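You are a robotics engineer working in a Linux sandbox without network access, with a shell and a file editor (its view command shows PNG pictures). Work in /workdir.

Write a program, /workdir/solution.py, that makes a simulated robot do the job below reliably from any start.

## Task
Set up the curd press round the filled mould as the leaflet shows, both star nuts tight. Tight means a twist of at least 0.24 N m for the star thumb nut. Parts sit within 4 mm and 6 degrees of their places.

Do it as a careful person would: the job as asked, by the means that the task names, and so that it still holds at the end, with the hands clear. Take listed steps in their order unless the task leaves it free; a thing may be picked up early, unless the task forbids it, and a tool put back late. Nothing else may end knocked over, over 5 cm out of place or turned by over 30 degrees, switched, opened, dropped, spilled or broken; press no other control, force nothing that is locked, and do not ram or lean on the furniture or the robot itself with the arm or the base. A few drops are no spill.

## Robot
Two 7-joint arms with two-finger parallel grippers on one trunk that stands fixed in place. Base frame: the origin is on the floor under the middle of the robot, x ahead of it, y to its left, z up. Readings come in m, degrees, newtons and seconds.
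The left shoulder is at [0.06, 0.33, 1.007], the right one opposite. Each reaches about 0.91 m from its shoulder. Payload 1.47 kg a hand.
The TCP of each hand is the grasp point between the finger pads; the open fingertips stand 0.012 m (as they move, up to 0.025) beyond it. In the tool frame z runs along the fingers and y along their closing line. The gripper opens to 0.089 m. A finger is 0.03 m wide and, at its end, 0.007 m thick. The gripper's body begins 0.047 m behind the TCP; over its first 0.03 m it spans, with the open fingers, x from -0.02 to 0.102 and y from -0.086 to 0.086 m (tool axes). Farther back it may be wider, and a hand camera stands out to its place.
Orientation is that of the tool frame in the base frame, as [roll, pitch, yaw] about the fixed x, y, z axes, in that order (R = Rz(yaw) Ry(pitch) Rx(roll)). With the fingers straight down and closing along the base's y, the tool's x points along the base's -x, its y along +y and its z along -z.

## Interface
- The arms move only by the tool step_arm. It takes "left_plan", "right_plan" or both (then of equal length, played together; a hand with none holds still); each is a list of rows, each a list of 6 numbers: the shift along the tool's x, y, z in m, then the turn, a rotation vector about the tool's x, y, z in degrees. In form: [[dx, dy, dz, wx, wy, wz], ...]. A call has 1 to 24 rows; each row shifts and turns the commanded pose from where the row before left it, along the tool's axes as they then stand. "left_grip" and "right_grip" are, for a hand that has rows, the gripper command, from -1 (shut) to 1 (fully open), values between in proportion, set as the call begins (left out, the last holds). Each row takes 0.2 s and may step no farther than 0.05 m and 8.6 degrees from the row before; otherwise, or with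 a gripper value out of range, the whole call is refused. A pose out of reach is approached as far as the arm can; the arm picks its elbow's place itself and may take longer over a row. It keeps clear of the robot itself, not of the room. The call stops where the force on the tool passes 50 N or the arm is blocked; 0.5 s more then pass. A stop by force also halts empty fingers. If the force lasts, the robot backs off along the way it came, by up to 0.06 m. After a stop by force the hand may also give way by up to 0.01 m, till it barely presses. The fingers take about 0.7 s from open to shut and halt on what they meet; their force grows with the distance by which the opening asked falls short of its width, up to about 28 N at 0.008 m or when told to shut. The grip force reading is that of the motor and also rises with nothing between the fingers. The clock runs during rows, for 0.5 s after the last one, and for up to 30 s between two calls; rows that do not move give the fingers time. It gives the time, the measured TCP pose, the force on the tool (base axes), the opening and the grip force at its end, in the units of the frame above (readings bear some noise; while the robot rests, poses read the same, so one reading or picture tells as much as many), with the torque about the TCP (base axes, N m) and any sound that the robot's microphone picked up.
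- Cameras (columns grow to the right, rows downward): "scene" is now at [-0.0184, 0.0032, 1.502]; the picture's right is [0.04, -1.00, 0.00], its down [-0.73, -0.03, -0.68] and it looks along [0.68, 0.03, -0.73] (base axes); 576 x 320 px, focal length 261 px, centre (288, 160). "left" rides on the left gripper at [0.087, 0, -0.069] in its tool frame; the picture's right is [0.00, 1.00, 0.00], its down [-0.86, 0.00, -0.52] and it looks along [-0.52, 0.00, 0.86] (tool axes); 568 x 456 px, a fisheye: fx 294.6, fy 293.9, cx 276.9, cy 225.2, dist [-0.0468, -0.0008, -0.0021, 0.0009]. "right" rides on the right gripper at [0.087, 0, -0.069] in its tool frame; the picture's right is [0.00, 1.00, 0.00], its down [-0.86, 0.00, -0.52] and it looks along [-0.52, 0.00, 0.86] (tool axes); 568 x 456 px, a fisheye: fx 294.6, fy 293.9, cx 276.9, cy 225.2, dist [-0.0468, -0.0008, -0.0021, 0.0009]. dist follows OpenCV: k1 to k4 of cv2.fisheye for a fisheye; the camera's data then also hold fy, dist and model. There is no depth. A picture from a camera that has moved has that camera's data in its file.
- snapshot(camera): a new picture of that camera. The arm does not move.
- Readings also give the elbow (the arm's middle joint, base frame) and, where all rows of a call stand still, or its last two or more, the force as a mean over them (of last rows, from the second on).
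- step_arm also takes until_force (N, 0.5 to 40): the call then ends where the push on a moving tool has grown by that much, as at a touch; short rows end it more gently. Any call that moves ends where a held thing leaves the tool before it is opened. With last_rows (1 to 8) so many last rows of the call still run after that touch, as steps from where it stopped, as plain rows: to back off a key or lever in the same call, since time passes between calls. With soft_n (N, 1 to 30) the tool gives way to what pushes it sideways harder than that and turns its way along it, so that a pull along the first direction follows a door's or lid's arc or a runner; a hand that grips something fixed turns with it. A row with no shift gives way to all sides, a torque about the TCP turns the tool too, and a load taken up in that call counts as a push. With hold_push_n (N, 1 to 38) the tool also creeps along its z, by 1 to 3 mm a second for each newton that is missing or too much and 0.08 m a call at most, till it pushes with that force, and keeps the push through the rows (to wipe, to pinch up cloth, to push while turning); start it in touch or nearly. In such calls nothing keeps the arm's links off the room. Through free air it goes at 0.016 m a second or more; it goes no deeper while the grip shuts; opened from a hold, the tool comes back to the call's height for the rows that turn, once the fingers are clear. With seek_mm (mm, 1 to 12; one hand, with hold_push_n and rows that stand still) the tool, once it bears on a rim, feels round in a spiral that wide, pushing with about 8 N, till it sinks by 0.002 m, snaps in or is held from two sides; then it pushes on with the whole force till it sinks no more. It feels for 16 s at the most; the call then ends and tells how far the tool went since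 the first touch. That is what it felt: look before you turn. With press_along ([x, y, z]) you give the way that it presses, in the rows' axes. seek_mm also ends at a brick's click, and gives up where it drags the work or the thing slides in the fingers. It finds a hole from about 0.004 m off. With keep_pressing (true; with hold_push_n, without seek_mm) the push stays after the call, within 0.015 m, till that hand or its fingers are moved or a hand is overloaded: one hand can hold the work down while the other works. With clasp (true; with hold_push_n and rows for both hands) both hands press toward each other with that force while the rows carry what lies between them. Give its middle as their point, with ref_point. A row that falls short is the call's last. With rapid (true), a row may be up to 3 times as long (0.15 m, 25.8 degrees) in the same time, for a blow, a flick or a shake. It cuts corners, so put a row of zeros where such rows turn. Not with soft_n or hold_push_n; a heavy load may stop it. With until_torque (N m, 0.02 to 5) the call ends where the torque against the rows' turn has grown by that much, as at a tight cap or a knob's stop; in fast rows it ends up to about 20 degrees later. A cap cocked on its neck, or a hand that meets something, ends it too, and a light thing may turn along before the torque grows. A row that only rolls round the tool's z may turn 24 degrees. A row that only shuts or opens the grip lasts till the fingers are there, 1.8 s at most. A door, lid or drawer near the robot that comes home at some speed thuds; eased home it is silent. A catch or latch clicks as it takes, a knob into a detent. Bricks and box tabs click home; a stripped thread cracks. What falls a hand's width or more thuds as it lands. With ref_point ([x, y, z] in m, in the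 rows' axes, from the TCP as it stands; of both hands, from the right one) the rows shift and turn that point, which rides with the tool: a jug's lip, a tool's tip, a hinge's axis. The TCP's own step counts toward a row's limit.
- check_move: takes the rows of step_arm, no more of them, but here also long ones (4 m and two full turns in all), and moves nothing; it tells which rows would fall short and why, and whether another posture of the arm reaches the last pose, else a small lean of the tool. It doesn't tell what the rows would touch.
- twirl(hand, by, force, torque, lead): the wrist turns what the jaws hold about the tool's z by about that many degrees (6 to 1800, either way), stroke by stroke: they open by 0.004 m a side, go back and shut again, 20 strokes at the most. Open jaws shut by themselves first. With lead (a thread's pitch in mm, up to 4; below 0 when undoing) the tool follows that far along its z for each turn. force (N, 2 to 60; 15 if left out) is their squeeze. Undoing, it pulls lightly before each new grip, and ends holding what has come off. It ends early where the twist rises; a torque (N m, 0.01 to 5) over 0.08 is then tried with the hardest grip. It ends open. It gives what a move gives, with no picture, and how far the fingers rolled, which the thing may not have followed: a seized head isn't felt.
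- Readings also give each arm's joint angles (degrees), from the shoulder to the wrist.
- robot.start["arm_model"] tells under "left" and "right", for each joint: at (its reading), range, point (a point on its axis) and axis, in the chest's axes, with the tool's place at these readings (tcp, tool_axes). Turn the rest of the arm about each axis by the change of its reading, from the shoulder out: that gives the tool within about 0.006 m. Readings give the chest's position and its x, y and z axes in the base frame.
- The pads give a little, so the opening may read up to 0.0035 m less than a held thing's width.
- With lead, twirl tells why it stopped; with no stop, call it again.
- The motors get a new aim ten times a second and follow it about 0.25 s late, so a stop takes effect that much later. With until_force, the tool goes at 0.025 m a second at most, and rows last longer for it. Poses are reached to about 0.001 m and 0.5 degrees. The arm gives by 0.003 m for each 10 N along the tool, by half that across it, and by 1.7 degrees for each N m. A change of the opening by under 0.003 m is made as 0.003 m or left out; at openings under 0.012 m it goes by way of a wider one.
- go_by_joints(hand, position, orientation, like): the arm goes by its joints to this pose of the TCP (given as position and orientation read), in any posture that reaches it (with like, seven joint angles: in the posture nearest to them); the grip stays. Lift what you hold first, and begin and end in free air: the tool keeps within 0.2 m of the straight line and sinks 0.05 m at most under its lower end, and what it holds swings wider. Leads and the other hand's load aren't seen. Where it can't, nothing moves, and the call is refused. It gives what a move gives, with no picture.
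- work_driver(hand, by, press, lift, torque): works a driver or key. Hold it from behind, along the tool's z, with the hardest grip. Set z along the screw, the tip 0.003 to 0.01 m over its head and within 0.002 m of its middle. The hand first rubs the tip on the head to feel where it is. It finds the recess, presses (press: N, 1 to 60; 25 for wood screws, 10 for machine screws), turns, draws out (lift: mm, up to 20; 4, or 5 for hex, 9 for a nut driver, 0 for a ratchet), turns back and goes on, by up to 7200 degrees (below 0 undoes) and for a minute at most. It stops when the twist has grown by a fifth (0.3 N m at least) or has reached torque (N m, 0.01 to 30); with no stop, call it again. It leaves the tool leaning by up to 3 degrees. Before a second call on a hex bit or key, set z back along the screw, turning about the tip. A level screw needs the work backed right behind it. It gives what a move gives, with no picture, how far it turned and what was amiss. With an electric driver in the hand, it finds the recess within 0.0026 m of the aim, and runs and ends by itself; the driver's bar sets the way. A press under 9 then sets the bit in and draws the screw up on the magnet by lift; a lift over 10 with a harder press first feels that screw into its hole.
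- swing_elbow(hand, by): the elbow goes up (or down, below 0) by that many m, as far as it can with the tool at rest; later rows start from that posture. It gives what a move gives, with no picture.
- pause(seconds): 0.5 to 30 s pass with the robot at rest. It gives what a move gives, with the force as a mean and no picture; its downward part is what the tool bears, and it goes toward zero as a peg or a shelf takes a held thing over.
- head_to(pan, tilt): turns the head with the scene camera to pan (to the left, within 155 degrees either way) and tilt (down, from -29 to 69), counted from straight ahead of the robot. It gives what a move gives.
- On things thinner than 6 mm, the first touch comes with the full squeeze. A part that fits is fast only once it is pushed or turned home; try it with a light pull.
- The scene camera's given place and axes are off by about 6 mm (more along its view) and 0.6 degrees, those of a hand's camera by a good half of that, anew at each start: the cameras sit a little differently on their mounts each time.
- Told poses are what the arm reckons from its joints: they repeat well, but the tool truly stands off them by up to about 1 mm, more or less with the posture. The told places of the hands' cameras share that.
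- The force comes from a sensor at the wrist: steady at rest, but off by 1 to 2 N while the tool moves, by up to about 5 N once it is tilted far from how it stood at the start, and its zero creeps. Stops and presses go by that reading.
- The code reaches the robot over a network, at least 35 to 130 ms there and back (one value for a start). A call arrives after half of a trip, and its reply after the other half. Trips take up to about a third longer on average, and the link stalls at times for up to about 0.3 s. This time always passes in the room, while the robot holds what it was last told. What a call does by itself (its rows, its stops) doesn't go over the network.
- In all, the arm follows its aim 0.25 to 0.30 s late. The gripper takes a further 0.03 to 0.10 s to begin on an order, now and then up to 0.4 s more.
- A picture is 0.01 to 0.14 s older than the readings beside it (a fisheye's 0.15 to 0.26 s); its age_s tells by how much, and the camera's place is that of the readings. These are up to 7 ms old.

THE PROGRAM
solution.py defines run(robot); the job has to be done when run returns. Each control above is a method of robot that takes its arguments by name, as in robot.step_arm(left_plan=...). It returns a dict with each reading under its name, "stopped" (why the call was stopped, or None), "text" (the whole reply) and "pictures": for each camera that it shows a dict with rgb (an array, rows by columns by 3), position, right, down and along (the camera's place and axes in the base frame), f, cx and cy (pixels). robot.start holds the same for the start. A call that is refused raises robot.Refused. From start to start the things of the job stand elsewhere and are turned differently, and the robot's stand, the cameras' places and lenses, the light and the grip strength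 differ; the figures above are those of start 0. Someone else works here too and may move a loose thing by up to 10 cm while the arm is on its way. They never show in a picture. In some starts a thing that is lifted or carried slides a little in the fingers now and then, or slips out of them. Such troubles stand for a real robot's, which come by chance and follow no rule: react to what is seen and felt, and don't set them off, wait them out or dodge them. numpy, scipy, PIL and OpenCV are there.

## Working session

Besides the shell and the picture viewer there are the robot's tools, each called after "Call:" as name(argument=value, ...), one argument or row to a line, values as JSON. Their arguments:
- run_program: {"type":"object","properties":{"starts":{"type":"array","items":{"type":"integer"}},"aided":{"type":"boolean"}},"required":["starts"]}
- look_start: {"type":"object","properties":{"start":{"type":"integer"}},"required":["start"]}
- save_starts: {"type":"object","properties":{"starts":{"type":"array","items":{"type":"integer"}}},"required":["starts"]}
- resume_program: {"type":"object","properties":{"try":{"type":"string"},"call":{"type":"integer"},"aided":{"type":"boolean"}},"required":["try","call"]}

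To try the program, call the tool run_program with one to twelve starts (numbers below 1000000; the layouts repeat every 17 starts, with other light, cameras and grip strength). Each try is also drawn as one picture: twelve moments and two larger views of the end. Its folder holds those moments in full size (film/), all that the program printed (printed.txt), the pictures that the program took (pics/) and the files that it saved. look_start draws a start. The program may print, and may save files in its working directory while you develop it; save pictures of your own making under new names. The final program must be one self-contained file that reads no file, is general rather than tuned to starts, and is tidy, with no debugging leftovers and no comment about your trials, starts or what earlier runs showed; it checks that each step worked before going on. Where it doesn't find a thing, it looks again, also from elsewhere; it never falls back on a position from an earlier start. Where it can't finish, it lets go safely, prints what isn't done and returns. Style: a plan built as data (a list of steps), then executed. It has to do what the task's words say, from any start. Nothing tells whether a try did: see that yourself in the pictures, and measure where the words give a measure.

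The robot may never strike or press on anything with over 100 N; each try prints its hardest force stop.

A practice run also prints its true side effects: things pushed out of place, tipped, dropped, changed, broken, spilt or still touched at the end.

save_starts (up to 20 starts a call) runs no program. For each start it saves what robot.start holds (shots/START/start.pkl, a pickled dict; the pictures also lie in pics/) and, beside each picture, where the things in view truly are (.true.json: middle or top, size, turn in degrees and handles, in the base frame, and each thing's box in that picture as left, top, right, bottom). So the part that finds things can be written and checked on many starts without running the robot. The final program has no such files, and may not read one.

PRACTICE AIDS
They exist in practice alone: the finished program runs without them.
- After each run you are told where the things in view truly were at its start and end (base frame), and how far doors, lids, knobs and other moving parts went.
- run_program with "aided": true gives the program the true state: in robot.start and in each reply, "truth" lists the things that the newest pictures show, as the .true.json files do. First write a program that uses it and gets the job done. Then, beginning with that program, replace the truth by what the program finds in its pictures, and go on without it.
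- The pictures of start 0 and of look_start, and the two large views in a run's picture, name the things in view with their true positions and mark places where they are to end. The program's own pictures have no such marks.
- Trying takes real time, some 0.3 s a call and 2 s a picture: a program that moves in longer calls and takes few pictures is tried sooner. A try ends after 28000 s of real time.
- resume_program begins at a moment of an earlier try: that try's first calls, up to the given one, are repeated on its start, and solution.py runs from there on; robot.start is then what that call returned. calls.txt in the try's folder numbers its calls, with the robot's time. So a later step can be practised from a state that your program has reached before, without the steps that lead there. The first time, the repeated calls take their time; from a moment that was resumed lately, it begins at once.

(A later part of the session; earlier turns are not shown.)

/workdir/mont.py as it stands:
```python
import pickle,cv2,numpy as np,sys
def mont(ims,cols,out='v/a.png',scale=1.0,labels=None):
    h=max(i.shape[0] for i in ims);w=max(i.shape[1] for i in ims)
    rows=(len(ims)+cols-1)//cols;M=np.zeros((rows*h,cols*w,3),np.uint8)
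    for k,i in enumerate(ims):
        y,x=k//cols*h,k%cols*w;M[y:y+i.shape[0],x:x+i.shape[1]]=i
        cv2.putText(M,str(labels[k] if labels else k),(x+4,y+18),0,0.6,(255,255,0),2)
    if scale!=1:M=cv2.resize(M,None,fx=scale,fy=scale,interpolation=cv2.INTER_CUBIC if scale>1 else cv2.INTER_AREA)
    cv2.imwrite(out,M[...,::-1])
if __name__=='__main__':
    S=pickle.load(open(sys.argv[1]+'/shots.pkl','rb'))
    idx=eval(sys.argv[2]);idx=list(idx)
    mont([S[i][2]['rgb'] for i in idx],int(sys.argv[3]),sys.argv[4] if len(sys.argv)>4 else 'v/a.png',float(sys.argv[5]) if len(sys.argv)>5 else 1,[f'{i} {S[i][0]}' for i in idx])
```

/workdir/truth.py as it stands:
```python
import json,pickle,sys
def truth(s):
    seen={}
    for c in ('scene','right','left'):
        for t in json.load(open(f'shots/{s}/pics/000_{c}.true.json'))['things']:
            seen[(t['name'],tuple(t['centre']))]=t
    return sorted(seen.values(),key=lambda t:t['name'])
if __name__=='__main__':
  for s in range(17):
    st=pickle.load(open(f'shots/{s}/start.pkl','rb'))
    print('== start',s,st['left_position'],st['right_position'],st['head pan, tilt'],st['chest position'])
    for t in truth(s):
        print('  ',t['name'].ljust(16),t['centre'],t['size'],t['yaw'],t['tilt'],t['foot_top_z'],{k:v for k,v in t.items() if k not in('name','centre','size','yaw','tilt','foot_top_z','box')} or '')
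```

```bash
cd /workdir; cat src/g_job.py; cat dbg.py; cat build.sh lg
```

```text
# ---------------------------------------------------------------- the job

LANDMARKS = ("board", "base", "bar", "mould", "tray", "follower")
SMALL_PARTS = ("stand", "block", "nut", "nut", "collar", "collar")
SURVEY_STATIONS = ((0.58, 0.46, 1.05, 20), (0.6, 0.29, 1.03, 20), (0.58, 0.12, 1.06, 20), (0.66, 0.13, 1.02, 15))
ATTEMPTS = 7
PITCH, FREE_TURNS, TIGHT = 0.00125, 5.5, 0.35
YIELD = 0.0001
STROKE_ROW, ROWS_PER_LOBE = 360 / 42, 6
TURNING = Hold(0.036, 0.011, (-0.003,), 0, tilts=range(0, 51, 10))


@dataclass(frozen=True)
class Seat:
    """A part's place: how far along the rods' line and how high over the base's underside, how deep the
    part enters it, by how much its height may be off when it is home, and how often to try without feeling round."""
    kind: str
    offset: float
    height: float
    entry: float
    slack: float = 0.004
    plain_tries: int = 0

    @property
    def hover(self):
        return max(self.entry + 0.012, 0.03)


class Job:
    def __init__(self, robot):
        self.scene = Scene()
        self.hands = [Hand(robot, side, self.scene) for side in ("left", "right")]
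        self.hand = self.hands[0]
        self.errors = Trouble, robot.Refused
        self.surveys, self.turns = 0, collections.Counter()

    def use(self, hand):
        """Makes a hand the working one, with the other out of its way."""
        if hand is not self.hand:
            self.hand.park()
        self.hand = hand
        return hand

    def recover(self):
        """Leaves the working hand empty and clear."""
        hand = self.hand
        if hand.grasp:
            with contextlib.suppress(*self.errors):
                self.put_aside()
        if hand.grasp:
            hand.sink(hand.aim[2, 3] - TABLE_TOP, 3)
            self.release(LIFT)
        if hand.squeezing:
            hand.set_fingers(hand.opening + 0.011)
        if hand.clearance(hand.aim[None], hand_balls(hand.opening), self.scene.parts)[0] < 0.008:
            hand.rise(0.03)

    def straighten(self):
        """Brings the working arm back into its usual posture if the elbow has swung out or the wrist has folded."""
        if self.hand.awry and self.scene.parts:
            with contextlib.suppress(Trouble):
                self.hand.park()
            self.hand.unfold()

    def persist(self, action, *arguments):
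        """Repeats an action, starting afresh after each trouble, till it tells that its aim is met."""
        reason = "it never came right"
        for _ in range(ATTEMPTS):
            try:
                self.straighten()
                if action(self, *arguments):
                    return
            except self.errors as trouble:
                reason = str(trouble)
                print(f"Trying again: {reason}.")
                with contextlib.suppress(*self.errors):
                    self.recover()
        raise Trouble(reason)

    # ---- looking

    def overview(self):
        """Pictures of the whole board from above by each hand, from other places each time."""
        swerve, views = (0, 25, -25)[self.surveys % 3], {}
        self.surveys += 1
        for hand in sorted(self.hands, key=lambda hand: hand is not self.hand):
            self.use(hand).set_fingers(FULL_OPENING)
            views[hand] = []
            for x, y, z, tilt in SURVEY_STATIONS:
                hand.travel(tool_at([x + abs(swerve) / 2000, y * hand.outward - 0.03, z, swerve, tilt, 0]))
                views[hand].append(hand.look())
        return views

    def discover(self, kinds, views):
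        for kind in kinds:
            part = Part(kind, None)
            finds = self.scene.find(part, views)
            if not finds:
                raise Trouble(f"the {kind} was not found")
            part.pose = finds[0].pose
            self.scene.parts.append(part)

    def get_ready(self):
        for hand in self.hands:
            hand.unfold()
        return True

    def survey(self):
        """Calibrates the hands' cameras and finds all parts."""
        views = self.overview()
        self.scene.parts.clear()
        fingers = {hand: spot_fingers(views[hand]) for hand in self.hands}
        for kinds in (LANDMARKS, SMALL_PARTS):
            for hand in self.hands:
                hand.mount = calibrate(fingers[hand], views[hand], self.scene.parts)
            self.discover(kinds, sum(views.values(), []))
        return True

    def resurvey(self):
        """Finds the press and the loose parts again after something has moved."""
        scene, views = self.scene, sum(self.overview().values(), [])
        if not scene.track_press(views):
            base, finds = scene.press[0], scene.find(scene.press[0], views)
            if finds:
                move = min(equivalents(base.shape, finds[0].pose) @ inverse(base.pose), key=lambda move: norm(turn_of(move)))
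                for part in scene.press:
                    part.pose = move @ part.pose
        for part in sorted(scene.loose, key=lambda part: not scene.absent(part, views)):
            finds = scene.find(part, views)
            if finds and (norm(finds[0].pose[:3, 3] - part.pose[:3, 3]) > 0.012 or scene.absent(part, views)):
                part.pose = finds[0].pose

    def close_views(self, part):
        """Yields ever more close pictures of a part, all those taken so far each time."""
        views = []
        for hand in sorted(self.hands, key=lambda hand: norm(hand.shoulder - part.middle) - 0.12 * (hand is self.hand)):
            for tool in hand.viewpoints(part):
                self.use(hand)
                if hand.route(hand.aim, tool, hand_balls(FULL_OPENING), hand.obstacles):
                    if hand.opening < FULL_OPENING - 0.003 and hand.clearance(hand.aim[None], hand_balls(FULL_OPENING), hand.obstacles) < 0.005:
                        hand.travel(tool)
                    hand.set_fingers(FULL_OPENING)
                    hand.travel(tool)
                    views.append(hand.look())
                    yield views
        if len(views) < 2:
            raise Trouble(f"the {part.kind} can't be seen closely")
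        yield views

    def examine(self, part):
        """Finds out exactly how a part and its neighbours lie."""
        scene = self.scene
        for _ in range(4):
            expected = part.middle
            for views in itertools.islice(self.close_views(part), 2, 5):
                finds = scene.find(part, views, thorough=True)
                rivals = [find for find in finds if angle_between(find.pose[:3, 2], finds[0].pose[:3, 2]) > 25]
                if not rivals or part.shape.reversible or rivals[0].evidence < 0.9 * finds[0].evidence:
                    break
            if finds:
                part.pose = finds[0].pose
            near = [other for other in scene.loose if other is not part and norm(other.middle - expected) < 0.2]
            if not finds or any(scene.absent(other, views) for other in near):
                self.resurvey()
            elif norm(part.middle - expected) < 0.03:
                for other in near:
                    if norm(other.middle - part.middle) < other.shape.bound + part.shape.bound + 0.04:
                        scene.refine(other, views, scene.parts, 0.003)
                return views
        raise Trouble(f"the {part.kind} was not found again")

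    def sight(self, part):
        """Takes a last look from above at a part that the hand is about to take."""
        views, others = [self.hand.look()], self.scene.besides(part)
        sweep(part, views, others, min(0.003, part.shape.sure_reach))
        fit([part], views, others, (0.002, 0.002, 0, 0, 0, 0))
        if likeness(part, views, others)[0] < LEAST_LIKENESS:
            raise Trouble(f"the {part.kind} is no longer where it was")

    def follow_held(self, view):
        """Fits the held part's pose in the fingers to a picture."""
        grasp = self.hand.grasp
        fit_held(grasp.part, view, self.hand.obstacles)
        grasp.tool = inverse(grasp.part.pose) @ view.tool

    # ---- taking and putting

    def take(self, transfer):
        hand, grasp, part = self.use(transfer.arm), transfer.grasp, transfer.grasp.part
        hand.set_fingers(grasp.opening)
        hand.travel(shifted(transfer.take, UP * LIFT))
        self.sight(part)
        hand.settle(shifted(part.pose @ grasp.tool, UP * LIFT))
        hand.sink(LIFT, 4)
        if hand.tool[2, 3] - transfer.take[2, 3] > 0.003:
            raise Trouble(f"the fingers met something on their way to the {part.kind}")
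        hand.set_fingers(0)
        if abs(hand.opening - grasp.width) > min(0.005, 0.6 * grasp.width):
            hand.set_fingers(grasp.opening)
            raise Trouble(f"the fingers did not get a good hold of the {part.kind}")
        hand.grasp = grasp
        hand.rise(LIFT)
        self.follow_held(hand.look())

    def approach(self, goal, hover, like):
        """The tool's pose over a goal for the held part, turned as near to a given pose as can be."""
        hand, grasp = self.hand, self.hand.grasp
        leaves = shifted(equivalents(grasp.part.shape, goal) @ grasp.tool, UP * grasp.fall)
        costs = hand.descent_costs(shifted(leaves, UP * 0.003), hover - grasp.fall - 0.003, grasp, hand.obstacles, -0.003)
        costs += norm(turn_of(leaves @ inverse(like)), axis=1) / 10
        if np.isinf(costs.min()):
            raise Trouble(f"the {grasp.part.kind} can't be put in its place as it is held")
        return shifted(leaves[costs.argmin()], UP * (hover - grasp.fall))

    def release(self, height):
        hand, grasp = self.hand, self.hand.grasp
        hand.grasp = None
        grasp.part.pose = shifted(grasp.part.pose, -UP * grasp.fall)
        hand.set_fingers(grasp.opening)
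        hand.rise(height - grasp.fall)

    def place_of(self, seat):
        """The pose of a part in its seat: on the middle of what carries it, leaning to the press's own middle."""
        place, carrier = self.scene.press[0].pose @ pose((seat.offset, 0, seat.height)), self.scene.press[-1]
        if seat.kind not in ROCKING:
            astray = (carrier.pose - place)[:3, 3] * [1, 1, 0]
            place = shifted(place, astray * max(0, 1 - 0.0007 / (norm(astray) + 1e-9)))
        return place

    def line_up(self, seat):
        """Holds the part exactly over its seat, going by pictures that show both."""
        hand = self.hand
        for _ in range(3):
            view = hand.look()
            self.follow_held(view)
            if not self.scene.track_press([view], (0.004, 0.004, 0.0005, 0, 0, 2)):
                raise Trouble("the press is no longer where it was")
            place = self.place_of(seat)
            miss = norm((hand.grasp.part.middle - place[:3, 3])[:2])
            hand.settle(self.approach(place, seat.hover, hand.tool))
            if miss < 0.002:
                break

    def insert(self, seat, like):
        hand, grasp = self.hand, self.hand.grasp
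        hand.travel(self.approach(self.place_of(seat), seat.hover, like))

        def excess():
            return grasp.part.middle[2] - grasp.part.shape.height / 2 - grasp.fall - self.place_of(seat)[2, 3]

        for attempt in range(3):
            self.line_up(seat)
            for push in range(2):
                if excess() > seat.slack:
                    hand.sink(excess() + 0.003 * (not grasp.fall), 3)
            if excess() > seat.slack and attempt >= seat.plain_tries:
                hand.seek()
            if excess() < seat.slack:
                return self.release(seat.hover)
            hand.rise(seat.hover - grasp.fall - excess())
        raise Trouble(f"the {seat.kind} would not go home")

    def free_spots(self, part):
        """Poses on the board with room around them, the handiest first: upright, or lying for an overturned part."""
        board, shape = self.scene.parts[0], part.shape
        places = carry(board.pose, lattice(np.arange(-0.14, 0.141, 0.02), np.arange(-0.36, 0.361, 0.03), 0.011).reshape(-1, 3))
        attitude = pose((-shape.height / 2, 0, shape.radius), turn([0, 90, 0])) if part.overturned else pose()
        yaws = np.arange(0, 360 if part.overturned else 180 if shape.period == 180 else 1, 45)
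        places, yaws = np.repeat(places, len(yaws), 0), np.tile(yaws, len(places))
        spots = upright(places, yaws) @ attitude
        points = carry(spots, shape.rims[::4])
        room = np.min([other.distance(points).min(1) for other in self.scene.besides(part, board)], 0)
        flat = (np.abs(self.scene.level(points) - BOARD_TOP) < 0.003).all(1)
        worth = np.minimum(room, 0.05) - 0.1 * norm(places - part.middle, axis=1) - 0.1 * np.abs(places[:, 0] - 0.62)
        worth[~flat | (room < 0.008)] = -np.inf
        while np.isfinite(worth.max()):
            yield spots[worth.argmax()]
            worth[(norm(places - places[worth.argmax()], axis=1) < 0.07) & (yaws == yaws[worth.argmax()])] = -np.inf

    def set_down(self, spot, like):
        hand = self.hand
        hand.travel(self.approach(spot, LIFT, like))
        hand.sink(LIFT - hand.grasp.fall + 0.003, 3)
        self.release(LIFT)

    def put_aside(self):
        hand, grasp = self.hand, self.hand.grasp
        for spot in self.free_spots(grasp.part):
            leaves = shifted(equivalents(grasp.part.shape, spot) @ grasp.tool, UP * grasp.fall)
            if np.isfinite(hand.descent_costs(leaves, LIFT - grasp.fall, grasp, hand.obstacles)).any():
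                return self.set_down(spot, hand.tool)
        raise Trouble(f"there is no room to put the {grasp.part.kind} down")

    def make_way(self, part, seat):
        """Moves the part itself, or a neighbour that bars the fingers, to a spot from where the job can go on."""
        scene, place = self.scene, self.place_of(seat)
        neighbours = sorted(scene.loose, key=lambda other: norm(other.middle - part.middle))[1:3]
        blockers = [other for other in neighbours if plan_transfer(self.hands, part, place, seat.hover, scene.besides(part, other))]
        for mover in [part, *blockers]:
            for spot in itertools.islice(self.free_spots(mover), 20):
                moved = Part(mover.kind, spot)
                then = [moved, *scene.besides(mover)]
                taken = moved if mover is part else part
                if plan_transfer(self.hands, taken, place, seat.hover, [other for other in then if other is not taken]):
                    if mover is not part:
                        self.examine(mover)
                    transfer = plan_transfer(self.hands, mover, spot, LIFT, scene.besides(mover))
                    if transfer:
                        self.take(transfer)
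                        return self.set_down(spot, transfer.leave)
        raise Trouble(f"the {part.kind} can't be taken as it lies")

    def review(self, part):
        """Looks at a part on the press from two sides, and brings it and the press up to date."""
        scene = self.scene
        views = next(itertools.islice(self.close_views(part), 1, None))
        if not scene.track_press(views):
            self.resurvey()
            raise Trouble("the press is no longer where it was")
        others = [other for other in scene.besides(part) if other.kind not in ROCKING]
        trials = [Part(part.kind, shifted(part.pose, UP * rise)) for rise in ((0, -0.006, 0.006) if part.kind in ROCKING else (0,))]
        for trial in trials:
            sweep(trial, views, others, 0.005, spins(part))
            fit([trial], views, others, FREE)
        part.pose = max(trials, key=lambda trial: likeness(trial, views, others)[0]).pose
        if likeness(part, views, others)[0] < LEAST_LIKENESS:
            raise Trouble(f"the {part.kind} is not where it was put")
        return views

    def confirm(self, part, seat):
        """Tells whether the part is seen to be home in its seat; if so, it counts as a piece of the press."""
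        scene, views = self.scene, self.review(part)
        places = equivalents(part.shape, scene.press[0].pose @ pose((seat.offset, 0, seat.height)))
        place = places[norm(turn_of(places @ inverse(part.pose)), axis=1).argmin()]
        misses = carry(part.pose, part.shape.rims) - carry(place, part.shape.rims)
        askew = part.shape.period == 180 and norm(turn_of(place @ inverse(part.pose))) > 5.5
        if askew or norm(misses.mean(0)[:2]) > 0.0036 or np.abs(misses[:, 2]).max() > seat.slack + 0.001:
            return False
        part.pose = upright([*part.middle[:2], place[2, 3]], bearing(part.pose[:3, 0]))
        if seat.kind not in ROCKING:
            fit([part], views, scene.parts, LEVEL, (3, 2, 2))
        part.seated = True
        scene.parts.append(scene.parts.pop(scene.parts.index(part)))
        return True

    def mount(self, seat):
        """Brings a part to its seat; tells whether it is seen to be home."""
        scene, place = self.scene, self.place_of(seat)
        part = min((part for part in scene.loose if part.kind == seat.kind),
                   key=lambda part: (norm(part.middle - place[:3, 3]) > 0.05, part.tilt))
        self.examine(part)
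        if norm(part.middle - place[:3, 3]) < 0.05 and self.confirm(part, seat):
            return True
        transfer = plan_transfer(self.hands, part, self.place_of(seat), seat.hover, scene.besides(part))
        if not transfer:
            return self.make_way(part, seat)
        self.take(transfer)
        self.insert(seat, transfer.leave)
        return self.confirm(part, seat)

    # ---- turning the nuts

    def plan_stroke(self, nut):
        """The hand and the tool poses, about the nut's middle, of the longest clockwise stroke that is clear."""
        options, others = [], self.scene.besides(nut)
        centre = upright(nut.middle - UP * nut.shape.height / 2)
        for hand, tilt in itertools.product(self.hands, TURNING.tilts):
            headings = bearing(nut.middle - hand.shoulder) - STROKE_ROW * np.arange(-16, 17)
            tools = centre @ upright((0, 0, 0), headings) @ TURNING.tool((0, 0, 0), TURNING.lows[0], tilt)
            able = hand.reaches(tools, -0.003) & hand.reaches(shifted(tools, UP * 0.03), -0.001)
            able &= hand.clearance(shifted(tools, -UP * 0.006), hand_balls(TURNING.width + TURNING.play), others) > 0.001
            for lobes in range(1, 5):
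                rows = lobes * ROWS_PER_LOBE
                for first in range(len(tools) - rows):
                    if able[first:first + rows + 1].all():
                        cost = 3 / lobes + (tilt / 45) ** 2 + abs(first + rows / 2 - 16) / 20 + 0.2 * (hand is not self.hand)
                        options.append((cost, hand, tools[first:first + rows + 1]))
        if not options:
            raise Trouble("a nut can't be reached to turn it")
        return min(options, key=lambda option: option[0])[1:]

    def wind(self, nut, goal):
        """Turns a nut down till its turns add up to the goal or it is tight; tells whether it is tight."""
        self.review(nut)
        hand, stroke = self.plan_stroke(nut)
        self.use(hand).set_fingers(TURNING.width + TURNING.play)
        hand.travel(shifted(stroke[0], UP * 0.03))
        before = nut.middle
        self.sight(nut)
        stroke = shifted(stroke, nut.middle - before)
        hand.travel(shifted(stroke[0], UP * 0.03))
        hand.sink(0.03, 4)
        if hand.tool[2, 3] - stroke[0, 2, 3] > 0.003:
            raise Trouble("the fingers met something on their way to a nut")
        hand.play(stroke[:1])
        lead = np.outer(np.arange(len(stroke)), -UP * PITCH * STROKE_ROW / 360)
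        while True:
            push = hand.set_fingers(0)
            if abs(hand.opening - TURNING.width) > 0.004:
                raise Trouble("the fingers did not get a good hold of a nut")
            stop = hand.play(shifted(stroke, lead)[1:], until_torque=TIGHT)
            push -= hand.set_fingers(TURNING.width + TURNING.play)
            rows = norm(turn_of(stroke @ inverse(hand.tool)), axis=1).argmin()
            self.turns[nut] += rows * STROKE_ROW
            nut.pose = shifted(nut.pose, lead[rows])
            if stop and "torque" not in stop:
                raise Trouble(f"turning a nut was stopped: {stop}")
            if stop or self.turns[nut] >= goal:
                hand.rise(0.03)
                return bool(stop)
            stroke = shifted(stroke, lead[-1] + np.clip(push * YIELD, -0.001, 0.001) * [1, 1, 0])
            hand.play(stroke[-2::-1])

    def tighten(self):
        """Turns the nuts in turn, so that the bar stays level; tells whether both stayed tight."""
        nuts, tight_in_a_row = self.scene.named("nut"), 0
        for nut in nuts * 6:
            before = self.turns[nut]
            tight = self.wind(nut, max(FREE_TURNS * 360, max(self.turns.values(), default=0) + 100))
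            tight_in_a_row = (tight_in_a_row + 1 if self.turns[nut] - before < 45 else 1) * tight
            if tight_in_a_row == 2:
                return True
        return False

    def finish(self):
        for hand in self.hands:
            hand.park()
        return True


PLAN = [
    ("bring the arms into posture", Job.get_ready),
    ("find the parts", Job.survey),
    ("put the tray between the base's pins", Job.mount, Seat("tray", 0, 0.028, 0.008, plain_tries=2)),
    ("put the draining stand in the tray", Job.mount, Seat("stand", 0, 0.032, 0.012, plain_tries=2)),
    ("put the mould in the stand", Job.mount, Seat("mould", 0, 0.0395, 0.0145, plain_tries=1)),
    ("put the follower on the curd", Job.mount, Seat("follower", 0, 0.083, 0.0215)),
    ("put the block over the follower's knob", Job.mount, Seat("block", 0, 0.093, 0.024)),
    ("put the cross bar over the rods", Job.mount, Seat("bar", 0, 0.135, 0.051, 0.005)),
    ("put a collar on the first rod", Job.mount, Seat("collar", ROD_OFFSET, 0.153, 0.033, 0.01)),
    ("put a collar on the second rod", Job.mount, Seat("collar", -ROD_OFFSET, 0.153, 0.033, 0.01)),
    ("put a star nut on the first rod", Job.mount, Seat("nut", ROD_OFFSET, 0.174, 0.0114, 0.005)),
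    ("put a star nut on the second rod", Job.mount, Seat("nut", -ROD_OFFSET, 0.174, 0.0114, 0.005)),
    ("tighten both nuts", Job.tighten),
    ("take the hands clear", Job.finish),
]


def run(robot):
    job = Job(robot)
    for index, (_, *step) in enumerate(PLAN):
        try:
            job.persist(*step)
        except job.errors as trouble:
            print(f"Giving up: {trouble}. Not done: {'; '.join(name for name, *_ in PLAN[index:-1])}.")
            with contextlib.suppress(*job.errors):
                job.recover()
                job.finish()
            return
    print("The press is set up and both nuts are tight.")


# ---- development hooks (not part of the final file)
import pickle, time, traceback, sys, os
np.set_printoptions(precision=4, suppress=True, linewidth=200)
CALLS, META, NOW = [], [], {'t': 0, 'n': 0, 'job': None, 'truth': None}
KIND={'press base':'base','whey tray':'tray','draining stand':'stand','cheese mould':'mould','follower disc':'follower','pressure block':'block','cross bar':'bar','brass collar':'collar','star thumb nut':'nut'}
def log(*a):
    with open('log.txt', 'a') as f: print(f"{NOW['n']:4d} {NOW['t']:6.1f}", *a, file=f)
class Spy:
    def __init__(s, r): s.r = r; s.start = r.start; s.Refused = r.Refused
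    def __getattr__(s, k):
        def call(**kw):
            NOW['n'] += 1
            try: rep = getattr(s.r, k)(**kw)
            except s.r.Refused as e: log('REFUSED', k, e); raise
            NOW['t'] = rep.get('time', NOW['t'])
            if 'time' in rep: NOW['rep'] = {a: b for a, b in rep.items() if a != 'pictures'}
            CALLS.append((NOW['n'], k, kw, {a: b for a, b in rep.items() if a not in ('pictures', 'truth')}))
            if k == 'snapshot': NOW['truth'] = rep.get('truth'); NOW['pic'] = {a: b for a, b in rep['pictures'][kw['camera']].items() if a != 'rgb'}
            h = 'left' if any(a.startswith('left') for a in kw) else 'right'
            if 'until_torque' in kw and not rep.get('stopped'): log('   turn', np.array(rep[h + '_position']), rep[h + '_force'], rep[h + '_wrist_torque'][2], rep[h + '_opening'])
            elif rep.get('stopped') or 'seek_mm' in kw:
                log('   stop', h[0], np.array(rep[h + '_position']), 'F', rep[h + '_force'], 'T', rep[h + '_wrist_torque'], 'w', rep[h + '_opening'], (rep['stopped'] or '')[:170].replace('stopped in ', '').replace('the force on the tool changed by as much as was asked', 'force').split(';')[0])
            if rep.get('sound') or 'sound' in rep.get('text', ''): log('   SOUND', [l for l in rep['text'].split('\n') if 'sound' in l])
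            return rep
        return call
def descr(p):
    if p.pose is None: return p.kind
    s = f"{p.kind} {p.middle} t{p.tilt:.0f}@{bearing(p.pose[:3,2]):.0f}" + (f" y{bearing(p.pose[:3,0]):.1f}" if p.shape.period == 180 else '')
    T = [t for t in NOW['truth'] or [] if KIND.get(t['name']) == p.kind]
    if T:
        t = min(T, key=lambda t: norm(t['centre'] - p.middle)); s += f" [true-est {((t['centre'] - p.middle) * 1e3).round(1)} t{t['tilt']}" + (f" y{t['yaw']}]" if p.shape.period == 180 else ']')
    return s
def hook(cls, name, before=None, after=None):
    f = getattr(cls, name)
    def g(self, *a, **k):
        if before: before(self, *a, **k)
        r = f(self, *a, **k)
        if after: after(self, r, *a, **k)
        return r
    setattr(cls, name, g)
def looked(h, v):
    META.append(dict(n=NOW['n'], side=h.side, pic=NOW['pic'], tool=h.tool, opening=h.opening, mount=h.mount, shade=h.board_shade, truth=NOW['truth'],
                     parts=[(p.kind, p.pose, p.seated) for p in h.scene.parts], held=h.grasp and h.scene.parts.index(h.grasp.part), caller=sys._getframe(2).f_code.co_name))
    pickle.dump(META, open('meta.pkl', 'wb'))
hook(Hand, 'look', after=looked)
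hook(Job, 'survey', after=lambda j, r: [log(' found', descr(p)) for p in j.scene.parts])
hook(Job, 'resurvey', before=lambda j: log('RESURVEY'), after=lambda j, r: [log(' found', descr(p)) for p in j.scene.loose])
hook(Job, 'examine', after=lambda j, r, p: log(' examined', len(r), descr(p), f"like {likeness(p, r, j.scene.parts)[0]:.2f}"))
hook(Job, 'take', before=lambda j, t: log(' take', t.arm.side, station_of(t.take).round(3), '->', station_of(t.leave).round(3), 'fall', t.grasp.fall))
hook(Job, 'follow_held', before=lambda j, v: NOW.update(g=j.hand.grasp.tool),
     after=lambda j, r, v: log('  held', descr(j.hand.grasp.part), 'w', j.hand.opening, 'd', ((inverse(j.hand.grasp.tool) - inverse(NOW['g']))[:3, 3] * 1e3).round(1), turn_of(inverse(j.hand.grasp.tool) @ NOW['g']).round(1), f"m {match(j.hand.grasp.part, [v], j.scene.parts)[0]:.2f}"))
hook(Scene, 'track_press', before=lambda s, *a: NOW.update(b=s.press[0].pose), after=lambda s, r, v, *a: log('  press', r, ((s.press[0].pose - NOW['b'])[:3, 3] * 1e3).round(1), f"m {match(s.press[0], v, s.parts)[0]:.2f}", descr(s.press[0])))
hook(Job, 'release', before=lambda j, h: log('  release', descr(j.hand.grasp.part), 'rel', (carry(inverse(j.scene.press[0].pose), j.hand.grasp.part.pose[:3, 3]) * 1e3).round(1)))
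hook(Job, 'review', after=lambda j, r, p: log(' review', descr(p), 'rel', (carry(inverse(j.scene.press[0].pose), p.pose[:3, 3]) * 1e3).round(1)))
hook(Job, 'wind', after=lambda j, r, p, m: log(' wound', r, round(j.turns[p]), descr(p)))
hook(Job, 'plan_stroke', after=lambda j, r, p: log(' stroke', r[0].side, len(r[1]), station_of(r[1][0]).round(3)))
hook(Job, 'make_way', before=lambda j, *a: log('MAKE WAY'))
hook(Job, 'recover', before=lambda j: log('TROUBLE', sys.exc_info()[1]))
_persist = Job.persist
def persist(j, action, *a):
    i = [tuple(s[1:]) for s in PLAN].index((action, *a))
    if i < FIRST: return
    if i == FIRST and STATE:
        parts, mounts, active = pickle.load(open(STATE, 'rb'))[i]
        j.scene.parts[:] = [Part(*p) for p in parts]; j.hand = j.hands[active]
        for h, m in zip(j.hands, mounts): h.mount = m
    if i > LAST and i != len(PLAN) - 1: return
    STATES[i] = ([(p.kind, p.pose, p.seated) for p in j.scene.parts], [h.mount for h in j.hands], j.hands.index(j.hand)); pickle.dump(STATES, open('states.pkl', 'wb'))
    log('==', i, PLAN[i][0]); _persist(j, action, *a)
Job.persist = persist
FIRST, LAST, STATE, STATES = 0, 99, None, {}
_run = run
def run(robot):
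    try: _run(Spy(robot))
    except Exception: log(traceback.format_exc()); print(traceback.format_exc()[-600:])
    pickle.dump(CALLS, open('calls.pkl', 'wb'))
    log('END cpu', round(time.process_time()))
hook(Hand, 'unfold', before=lambda h: log('UNFOLD', h.side, NOW.get('rep', {}).get(h.side + '_joint angles')))
#!/bin/bash
# dev build: build.sh ["python line appended"]; final build: cat src/*.py > solution.py
cd /workdir; cat src/*.py dbg.py > solution.py; echo "$1" >> solution.py; python3 -c "exec(open('solution.py').read())" && echo built
#!/bin/bash
# lg run [from-pattern] [n]
f=/workdir/runs/$1/log.txt
if [ -n "$2" ]; then sed -n "/$2/,\$p" $f; else cat $f; fi | grep -v "press True" | sed 's/  */ /g; s/\[ /[/g; s/ \]/]/g; s/true-est //; s/row [0-9]* (\(left\|right\) hand): //' | cut -c1-165 | head -${3:-200}
```

```bash
cd /workdir; ./lg 022_start4 "== 7" 45; echo; ./lg 022_start9 "== 10" 40
```

```text
 296 442.9 == 7 put the cross bar over the rods
 308 455.7 examined 3 bar [0.6642 -0.2273 0.782] t0@0 y-0.1 [[0.8 -0.7 0.] t0 y0.0] like 0.85
 308 455.7 take right [0.638 -0.227 0.803 -0.122 15. -0.] -> [0.661 0.054 0.924 -1.53 15. -0.] fall 0
 319 473.2 held bar [0.6688 -0.2279 0.8256] t0@-142 y-0.3 [[-3.8 -0.1 1.4] t0 y0.0] w 0.0318 d [3.7 -0.2 2.4] [-0. 0. 0.1] m 0.90
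 324 480.9 held bar [0.6901 0.053 0.9653] t0@115 y-1.6 [[-6.1 0. 1.7] t0 y-1.0] w 0.0318 d [2.1 0.1 1.1] [0. 0.1 -0.1] m 0.84
 327 483.8 held bar [0.6867 0.0545 0.9668] t0@-51 y-1.6 [[-4.7 -0.5 1.2] t0 y-1.0] w 0.0318 d [-1.7 -0. -1.1] [-0. -0.2 0.] m 0.86
 332 490.2 stop r [0.6577 0.0549 0.9764] F [0.1, -0.7, 1.0] T [0.04, 0.13, 0.02] w 0.0318 force
 333 491.4 stop r [0.6576 0.0548 0.9764] F [0.8, 0.0, 0.7] T [0.03, 0.02, 0.01] w 0.0318 force
 334 499.6 stop r [0.6574 0.0506 0.9593] F [0.1, 0.1, 0.4] T [0.02, 0.0, -0.09] w 0.0318 it sank and bears again, or is held from two sides
 338 504.0 held bar [0.6854 0.0498 0.9575] t3@-140 y-3.9 [[-0.4 -0.8 1.5] t2 y-4.0] w 0.0318 d [-7. 0.1 3.3] [-0.2 -5.7 0.4] m 0.89
 338 504.0 press False [0.1 0.2 0.1] m 0.14 base [0.6883 0.0545 0.8527] t0@0 y178.5 [[-14.3 17.5 15.3] t7 y11.0]
 338 504.0 TROUBLE the press is no longer where it was
 341 514.8 stop r [0.6939 -0.1831 0.9375] F [-2.8, -4.2, 1.7] T [0.32, 0.07, 0.33] w 0.057 the force on the tool passed its limit at 57 N (the readings are from afte
 342 515.5 stop r [0.696 -0.1887 0.9468] F [-3.9, -5.4, -2.5] T [-0.11, 0.06, 0.47] w 0.0377 force
 342 515.5 release bar [0.7102 -0.2136 0.9234] t5@-170 y-65.4 [[-25.2 262.6 35.6] t2 y-4.0] rel [-29.8 267.3 154.7]
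 358 537.9 TROUBLE the right hand was stopped: the arm fell short
 382 561.5 examined 3 bar [0.7168 -0.2115 0.795] t7@-41 y124.5 [[1.2 -0.5 1.] t7 y-55.0] like 0.89
 382 561.5 take right [0.718 -0.212 0.816 -54.631 17.778 -1.984] -> [0.687 0.055 0.925 -1.521 25. -0.] fall 0
 387 569.8 TROUBLE the bar is no longer where it was
 399 582.4 examined 3 bar [0.728 -0.2164 0.782] t0@0 y133.4 [[1. -0.6 14.] t7 y-47.0] like 0.55
 399 582.4 take right [0.727 -0.215 0.803 -46.568 25. -0.] -> [0.687 0.055 0.925 -1.521 25. -0.] fall 0
 411 599.0 stop r [0.7293 -0.2126 0.8437] F [0.6, -0.5, 0.3] T [0.06, 0.11, -0.01] w 0.044 force
 411 599.0 TROUBLE the fingers met something on their way to the bar
 423 612.6 RESURVEY
 450 645.3 press False [-0.1 -0.3 0.] m 0.00 base [0.6882 0.0542 0.8527] t0@0 y178.9 [[-18.2 -143.2 1.3] t0 y74.0]
 450 645.3 found bar [0.723 -0.2378 0.7886] t3@-4 y148.4 [[3. -0.2 7.4] t7 y-33.0]
 450 645.3 found nut [0.5931 -0.3999 0.77] t0@0 [[-0.1 -3.1 0.] t0]
 450 645.3 found nut [0.6533 -0.4043 0.77] t0@0 [[0.7 -2.7 0.] t0]
 450 645.3 found collar [0.5431 -0.1712 0.768] t0@0 [[-0.1 -1.8 0.] t0]
 450 645.3 found collar [0.573 -0.2118 0.7688] t14@-4 [[2. -2.2 -0.8] t0]
 463 672.5 examined 3 bar [0.7241 -0.2373 0.7909] t4@-23 y147.8 [[-18.1 52.3 5.1] t7 y-41.0] like 0.39
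 463 672.5 take right [0.724 -0.237 0.812 -31.93 21.289 -0.649] -> [0.686 0.054 0.925 -1.107 25. -0.] fall 0
 468 680.1 TROUBLE the bar is no longer where it was
 491 704.4 TROUBLE the right hand was stopped: the arm fell short
 494 708.1 TROUBLE the right hand was stopped: the arm fell short
 494 708.1 TROUBLE the right hand was stopped: the arm fell short
 495 712.1 END cpu 87

 527 730.5 == 10 put a star nut on the first rod
 544 749.5 examined 3 nut [0.5968 -0.4562 0.77] t0@0 [[0.2 0.2 0.] t0] like 0.78
 544 749.5 take right [0.596 -0.456 0.791 -18.81 10. -0.] -> [0.572 -0.058 0.966 26.769 10. -0.] fall 0
 556 774.2 held nut [0.5975 -0.4564 0.8148] t1@167 [[0.5 0.4 0.2] t0] w 0.0368 d [-0. -0. 0.3] [0.1 0.8 0.1] m 0.71
 558 778.3 stop r [0.5895 -0.3346 0.9412] F [-0.3, -0.5, 0.6] T [0.07, -0.02, 0.01] w 0.0 the held thing left the tool
 559 779.8 TROUBLE the nut slipped out of the fingers
 604 847.8 RESURVEY
 632 884.2 found nut [0.5215 0.4218 0.7647] t73@-179 [[222.5 -902.8 5.3] t0]
 632 884.2 found nut [0.7443 -0.481 0.77] t0@0 [[-0.3 -0. 0.] t0]
 653 916.8 Traceback (most recent call last):
 File "solution.py", line 1735, in run
 try: _run(Spy(robot))
 ~~~~^^^^^^^^^^^^
 File "solution.py", line 1652, in run
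 job.persist(*step)
 ~~~~~~~~~~~^^^^^^^
 File "solution.py", line 1730, in persist
 log('==', i, PLAN[i][0]); _persist(j, action, *a)
 ~~~~~~~~^^^^^^^^^^^^^^^
 File "solution.py", line 1270, in persist
 if action(self, *arguments):
 ~~~~~~^^^^^^^^^^^^^^^^^^
 File "solution.py", line 1550, in mount
 self.examine(part)
 ~~~~~~~~~~~~^^^^^^
 File "solution.py", line 1698, in g
 r = f(self, *a, **k)
 File "solution.py", line 1354, in examine
 for views in itertools.islice(self.close_views(part), 2, 5):
 ~~~~~~~~~~~~~~~~^^^^^^^^^^^^^^^^^^^^^^^^^^^^^^
 File "solution.py", line 1343, in close_views
 views.append(hand.look())
 ~~~~~~~~~^^
 File "solution.py", line 1698, in g
 r = f(self, *a, **k)
 File "solution.py", line 1182, in look
 self.board_shade = view.balance(points[view.sees(points, self.scene.parts[1:])], self.board_shade)
 ~~~~~~~~~~~~^^^^^^^^^^^^^^^^^^^^^^^^^^^^^^^^^^^^^^^^^^^^^^^^^^^^^^^^^^^^^^^^^^^
 File "solution.py", line 415, in balance
 samples = shades(sample(self.image, pixels)[sample(self.free, pixels) > 0.5])
```

```bash
cd /workdir; for s in 0 2 7 11 12 16; do echo "-- $s"; grep -h -E "TROUBLE|RESURVEY|MAKE|SOUND|REFUSED|END" runs/022_start$s/log.txt | cut -c1-150; done; ./lg 022_start0 "== 12" 90
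```

```text
-- 0
 171  278.5 TROUBLE the left hand found no clear way
 196  315.4 TROUBLE the mould is no longer where it was
 886 1451.8 END cpu 137
-- 2
 113  174.0 TROUBLE the stand slipped out of the fingers
 504  755.1 TROUBLE the nut slipped out of the fingers
 538  802.0 MAKE WAY
 965 1555.2 END cpu 163
-- 7
 729 1221.6 TROUBLE the right hand was stopped: the arm fell short
 778 1316.6 END cpu 109
-- 11
 815 1380.7 END cpu 135
-- 12
 717 1291.2 END cpu 123
-- 16
 254  377.5 TROUBLE the block is no longer where it was
 331  470.6 MAKE WAY
 445  646.4 TROUBLE the left hand was stopped: the arm fell short
 834 1339.9 END cpu 129
 611 902.9 == 12 tighten both nuts
 619 911.3 review nut [0.7328 0.0988 0.9435] t2@-142 [[0.2 1.2 0.5] t0] rel [99.5 0.1 175.1]
 619 911.3 stroke left 13 [0.732 0.098 0.959 32.466 20. -0.]
 630 938.5 turn [0.7324 0.1012 0.9584] [0.4, 3.2, -0.3] 0.06 0.0365
 634 946.5 turn [0.7319 0.1016 0.9583] [0.8, 3.3, -0.2] 0.04 0.0365
 638 954.5 turn [0.7318 0.1013 0.9582] [0.8, 3.2, -0.4] 0.05 0.0368
 642 963.1 turn [0.7316 0.1017 0.9579] [-0.6, 3.2, -0.1] 0.03 0.0358
 646 971.1 turn [0.7312 0.1011 0.9583] [2.6, 1.4, -0.2] 0.04 0.0368
 650 979.5 turn [0.7313 0.1014 0.9583] [3.5, -0.9, -0.5] 0.05 0.0358
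 654 988.1 turn [0.7312 0.1014 0.9586] [-1.3, 2.4, -0.2] 0.03 0.0368
 658 996.1 turn [0.7311 0.1017 0.9588] [2.4, 1.1, 0.1] 0.0 0.0365
 662 1004.1 turn [0.731 0.1016 0.958] [-0.2, 0.4, -0.3] 0.01 0.0365
 666 1012.2 turn [0.7307 0.1013 0.9586] [0.9, 0.4, 0.0] 0.03 0.0368
 670 1020.2 turn [0.7306 0.1012 0.9583] [3.2, -1.8, 0.3] 0.0 0.0358
 674 1028.7 turn [0.7303 0.1011 0.9585] [-0.5, 0.4, -0.2] -0.02 0.0368
 678 1036.7 turn [0.73 0.1016 0.9585] [0.2, 0.0, -0.2] 0.05 0.0358
 682 1045.7 turn [0.7299 0.1018 0.9581] [-1.4, 2.1, -1.9] -0.02 0.0368
 686 1055.8 turn [0.7298 0.1018 0.9579] [-0.2, -0.6, -2.0] -0.02 0.0365
 690 1065.0 turn [0.7289 0.1023 0.958] [-0.9, 0.9, -0.2] -0.03 0.0365
 694 1073.9 turn [0.7284 0.1024 0.9581] [-0.3, 0.3, -2.0] -0.03 0.0368
 698 1083.3 turn [0.7284 0.1023 0.9582] [0.0, -0.8, -0.4] 0.0 0.0358
 702 1092.7 turn [0.7279 0.1027 0.958] [-0.4, -0.3, -2.1] -0.03 0.0368
 706 1102.4 turn [0.7276 0.1026 0.9579] [-1.6, 2.0, -1.2] -0.02 0.0358
 709 1107.6 wound False 2057 nut [0.7329 0.0986 0.9364] t2@-142 [[0.1 1.4 7.6] t0]
 717 1116.6 review nut [0.7336 -0.0993 0.9431] t2@92 [[0.4 1.3 0.9] t0] rel [-99.6 -0.1 174.7]
 717 1116.6 stroke right 13 [0.733 -0.1 0.958 70.334 20. -0.]
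 728 1142.3 turn [0.7336 -0.0984 0.9586] [-2.5, -1.7, 0.2] 0.03 0.0358
 732 1150.3 turn [0.7333 -0.0983 0.9584] [2.2, -0.4, -0.3] 0.05 0.0368
 736 1159.1 turn [0.7328 -0.098 0.9584] [-1.8, -1.2, -0.2] 0.03 0.0365
 740 1167.5 turn [0.7327 -0.0984 0.9586] [3.3, -0.1, 0.1] 0.05 0.0365
 744 1176.0 turn [0.7328 -0.0985 0.9589] [2.4, -0.4, 0.0] 0.05 0.0368
 748 1184.0 turn [0.7325 -0.0983 0.9584] [-1.6, -1.3, 0.2] 0.01 0.0358
 752 1192.0 turn [0.7324 -0.0982 0.9591] [2.9, 0.9, 2.1] 0.06 0.0368
 756 1200.6 turn [0.7322 -0.0982 0.9584] [-0.6, 0.8, -0.2] 0.05 0.0358
 760 1208.6 turn [0.7321 -0.0981 0.9586] [-1.4, 0.3, -0.1] 0.05 0.0368
 764 1216.6 turn [0.7319 -0.0978 0.9584] [-0.6, 2.0, 0.1] 0.01 0.0365
 768 1225.0 turn [0.7314 -0.0985 0.959] [0.5, -1.4, 0.3] 0.07 0.0365
 772 1233.5 turn [0.7315 -0.0986 0.9586] [2.9, 0.5, -0.1] 0.06 0.0368
 776 1242.3 turn [0.7311 -0.0991 0.9582] [-0.4, -1.0, -0.2] 0.05 0.0355
 780 1250.9 turn [0.7307 -0.0987 0.9585] [-0.1, 1.6, 0.1] 0.01 0.0368
 784 1259.1 turn [0.7305 -0.0988 0.9583] [-1.1, -0.6, 0.4] 0.04 0.0358
 788 1267.6 turn [0.7301 -0.099 0.9586] [3.9, 2.2, 0.0] 0.07 0.0368
 792 1276.2 turn [0.7304 -0.099 0.9586] [0.3, 0.0, 0.0] 0.05 0.0365
 796 1285.1 turn [0.7306 -0.099 0.958] [-0.3, -0.7, -0.1] 0.0 0.0365
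 800 1293.1 turn [0.7301 -0.099 0.9588] [-0.8, -0.3, 0.5] 0.06 0.0368
 804 1301.1 turn [0.73 -0.0991 0.9582] [4.2, 1.1, -0.1] 0.06 0.0358
 808 1310.1 turn [0.7303 -0.0996 0.9587] [2.7, -0.8, 0.2] 0.12 0.0368
 811 1314.5 wound False 2160 nut [0.7343 -0.099 0.9356] t2@92 [[-0.3 1. 8.4] t0]
 819 1323.4 review nut [0.7273 0.1001 0.9346] t2@172 [[0.7 0.9 2.4] t0] rel [99.9 0.6 166.2]
 819 1323.4 stroke left 13 [0.726 0.099 0.95 32.416 20. -0.]
 831 1350.5 turn [0.7269 0.1026 0.9485] [0.1, 2.6, -0.4] 0.1 0.0368
 835 1358.5 stop l [0.7261 0.1011 0.9488] F [0.0, 0.5, -0.1] T [0.14, 0.01, -0.15] w 0.0368 the torque grew by the amount asked
 837 1361.3 wound True 2237 nut [0.727 0.0986 0.934] t2@172 [[1. 2.4 3.] t0]
 845 1369.2 review nut [0.7306 -0.1004 0.9347] t2@71 [[1.4 1.4 1.3] t0] rel [-100.9 0.5 166.3]
 845 1369.2 stroke right 13 [0.73 -0.102 0.95 70.33 20. -0.]
 857 1398.4 turn [0.7292 -0.099 0.9498] [4.4, -0.3, 1.4] 0.26 0.0358
 861 1406.8 stop r [0.7301 -0.1007 0.9491] F [1.9, -0.1, -0.1] T [0.14, -0.16, -0.07] w 0.0355 the torque grew by the amount asked
 863 1409.6 wound True 2331 nut [0.7313 -0.1005 0.9341] t2@71 [[0.7 1.5 1.9] t0]
 871 1417.3 review nut [0.7273 0.0991 0.9344] t2@-154 [[-0.3 0.9 1.6] t0] rel [99.4 -0.5 165.9]
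 871 1417.3 stroke left 13 [0.726 0.098 0.95 32.343 20. -0.]
 882 1440.9 stop l [0.7256 0.0991 0.9508] F [-0.4, 0.0, 0.3] T [0.01, 0.04, -0.07] w 0.0355 the torque grew by the amount asked
 884 1443.7 wound True 2254 nut [0.7263 0.0988 0.9343] t2@-154 [[0.7 1.2 1.7] t0]
 884 1443.7 == 13 take the hands clear
 886 1451.8 END cpu 137
```

```bash
cd /workdir; cat dev.py | head -80; cat h.py; ls runs/022_start4 runs/022_start4/film | head -40; sed -n 325,345p runs/022_start4/calls.txt | cut -c1-250
```

```text
import glob,pickle,time,sys
exec(''.join(open(f).read() for f in sorted(glob.glob('/workdir/src/*.py'))))
from mont import mont
from truth import truth
np.set_printoptions(precision=4,suppress=True,linewidth=170)
KIND={'press base':'base','whey tray':'tray','draining stand':'stand','cheese mould':'mould','follower disc':'follower','pressure block':'block','cross bar':'bar','brass collar':'collar','star thumb nut':'nut'}
def tool_of(rd,h): return pose(rd[h+'_position'],Rotation.from_euler('xyz',rd[h+'_orientation'],degrees=True).as_matrix())
def mkview(s,mount=None,sc=None):
    tag,h,pic,rd=s;v=View(pic,tool_of(rd,h),rd[h+'_opening'],pose() if mount is None else mount);v.h=h;v.tag=tag;v.rgb=pic['rgb'];v.balance((sc or Scene()).bare_board(),np.float32([.16,.26,5]));return v
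def load(run): return pickle.load(open(f'/workdir/runs/{run}/shots.pkl','rb'))
def survey(s): return load(f'007_start{s}' if s<9 else f'008_start{s}')
def calibrated(s,joint=True,cache={}):
    import os
    S=survey(s);f=f'/workdir/cal/{s}_{joint}.pkl'
    if os.path.exists(f): M=pickle.load(open(f,'rb'))
    else:
        M={};V=[mkview(x) for x in S];F={}
        for h in('right','left'): vs=[v for v in V if v.h==h];F[h]=spot_fingers(vs);M[h]=(calibrate(F[h],vs,[]),0)
        if joint:
            P=[p for p in true_parts(s) if p.kind=='board' or p.true['tilt']<2]
            for p in P: vs=facing(p,V);sweep(p,vs,P,0.006,spins(p.shape));fit([p],vs,P,LEVEL)
            for h in F: M[h]=(calibrate(F[h],[v for v in V if v.h==h],[p for p in P if p.kind in CAL]),0)
        os.makedirs('/workdir/cal',exist_ok=True);pickle.dump(M,open(f,'wb'))
    return [mkview(x,M[x[1]][0]) for x in S],M
CAL=('board','base','bar','mould','tray','follower')
def true_parts(s):
    out=[]
    for t in truth(s):
        if t['name'] in KIND:
            k=KIND[t['name']];p=Part(k,upright([*t['centre'][:2],0.773 if k=='bar' else 0.761],t['yaw']));p.true=t;out.append(p)
    bar=[p for p in out if p.kind=='bar'][0]
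    return [Part('board',upright([bar.pose[0,3]+0.035,bar.pose[1,3]+0.208,0.75]))]+out
def draw(view,parts,others=(),scale=2,crop=None,extra=None,gamma=0.8):
    im=cv2.resize((255*(view.rgb/255.)**gamma).astype('uint8'),None,fx=scale,fy=scale,interpolation=cv2.INTER_CUBIC)
    P=[view.project(view.outline(p,others)[0]) for p in parts]+([view.project(extra)] if extra is not None else [])
    for px in P:
        for u in px: cv2.circle(im,tuple(int(c) for c in (u+0.5)*scale-0.5+0.5),1,(255,0,255),-1)
    if crop:
        c=view.project(parts[0].middle) if crop[0] is None else np.array(crop[0]);r=crop[1]
        im=cv2.getRectSubPix(im,(int(2*r*scale),int(2*r*scale)),tuple(float(int(x)) for x in c*scale))
    return im

def classmap(v):
    pal=np.array([(170,150,110),(150,50,30),(255,230,150),(255,180,0),(0,200,0),(0,80,255),(0,0,0),(255,255,255)],float)
    m=np.dstack(list(v.colours.values()));return ((m@pal+(1-m.sum(2))[...,None]*[255,0,255])*(0.5+0.5*v.free[...,None])).clip(0,255).astype('uint8')

def resid(view,part,others):
    """mean outward residual (mm) of each ring of the part"""
    out=[]
    for n,pr in enumerate(part.shape.prisms):
        for e in pr.edges:
            if e=='S': continue
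            P,T=pr.outline(pr.wall if e in 'tb' else 0,pr.top if e in 'Tt' else pr.bottom)
            P,T=carry(part.pose,P),T@part.pose[:3,:3].T;ok=view.sees(P,[part,*screens(part,view.eye,others)])
            if ok.sum()<4: continue
            P,T=P[ok],T[ok];px,nr,L,fl=view.trace(P,T);miss,w=view.nearest_edges(px,nr,3)
            o=np.cross(T,part.pose[:3,2]);o/=norm(o,axis=1,keepdims=True);g=np.einsum('ni,nij,nj->n',o,fl,nr)*1e-3
            out.append(f'{n}{e}:{(w*g*miss).sum()/(w*g*g).sum():+.2f}({w.mean():.1f})')
    return ' '.join(out)

def meta(run):
    M=pickle.load(open(f'/workdir/runs/{run}/meta.pkl','rb'))
    F=sorted((f for f in glob.glob(f'/workdir/runs/{run}/pics/*.png') if '/000_' not in f),key=lambda f:int(f.split('/')[-1].split('_')[0]))
    for m,f in zip(M,F[-len(M):]): m['file']=f
    if int(run[:3])<=21:
        for side in ('left','right'):
            S=[m for m in M if m['side']==side and m['caller']=='overview'][:4]
            if not S: continue
            d=np.mean([np.array([m['pic'][k] for k in('right','down','along')])@(m['pic']['position']-carry(m['tool'],CAMERA_PLACE)) for m in S],0)
            for m in M:
                if m['side']==side: m['mount']=pose(d)@m['mount']
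    return M
def mview(m,mount=None):
    f=m['file']
    pic=dict(m['pic'],rgb=cv2.imread(f)[...,::-1].copy())
    v=View(pic,m['tool'],m['opening'],m['mount'] if mount is None else mount);v.board_shade=m['shade'];v.rgb=pic['rgb'];v.h=m['side'];v.m=m;return v
def mscene(m):
    sc=Scene();sc.parts=[Part(*p) for p in m['parts']];return sc
def tmid(m,p):
    T=[t for t in m['truth'] or [] if KIND.get(t['name'])==p.kind]
from dev import *
# chained in-hand evaluation
import collections
S=collections.defaultdict(list);verbose='-v' in sys.argv;only=[a for a in sys.argv[1:] if a in SHAPES]
for run in [r.split('/')[-1] for a in sys.argv[1:] if a[0]=='0' for r in sorted(glob.glob(f'runs/{a}*'))]:
    g=None
    for m in meta(run):
        if m['held'] is None: g=None;continue
        sc=mscene(m);p=sc.parts[m['held']];v=mview(m)
        if only and p.kind not in only: continue
        if g is not None and m['caller']!='take': p.pose=v.tool@g
        p0=Part(p.kind,p.pose);t0=time.time();fit_held(p,v,sc.besides(p));g=inverse(v.tool)@p.pose;t=tmid(m,p)
        if not t: continue
        e=(t['centre']-p.middle)*1e3;S[p.kind].append(np.r_[e,t['tilt']-p.tilt])
        if verbose: print(run,m['n'],m['caller'][:4],p.kind,'prior',((t['centre']-p0.middle)*1e3).round(1),f't{p0.tilt:.0f}','fit',e.round(1),f"t{p.tilt:.0f}/{t['tilt']} m{match(p,[v],sc.parts)[0]:.2f}")
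for k,v in S.items(): print(k,len(v),'mean',np.mean(v,0).round(1),'sd',np.std(v,0).round(1),'max',np.abs(v).max(0).round(1))
runs/022_start4:
calls.pkl
calls.txt
film
film.png
log.txt
meta.pkl
pics
printed.txt
solution.py
states.pkl

runs/022_start4/film:
00_0s.png
01_27s.png
02_69s.png
03_103s.png
04_129s.png
05_166s.png
06_233s.png
07_290s.png
08_362s.png
09_447s.png
10_617s.png
11_712s.png
325 482.7 s step_arm
326 483.8 s pause
327 483.9 s snapshot
328 485.6 s step_arm
329 486.4 s step_arm
330 487.3 s step_arm
331 488.1 s step_arm
332 490.2 s step_arm
333 491.4 s step_arm
334 499.6 s step_arm
335 501.2 s step_arm
336 502.8 s pause
337 504.0 s pause
338 504.1 s snapshot
339 510.9 s step_arm
340 512.5 s step_arm
341 514.8 s step_arm
342 515.5 s step_arm
343 517.4 s step_arm
344 519.7 s step_arm
345 521.3 s pause
```

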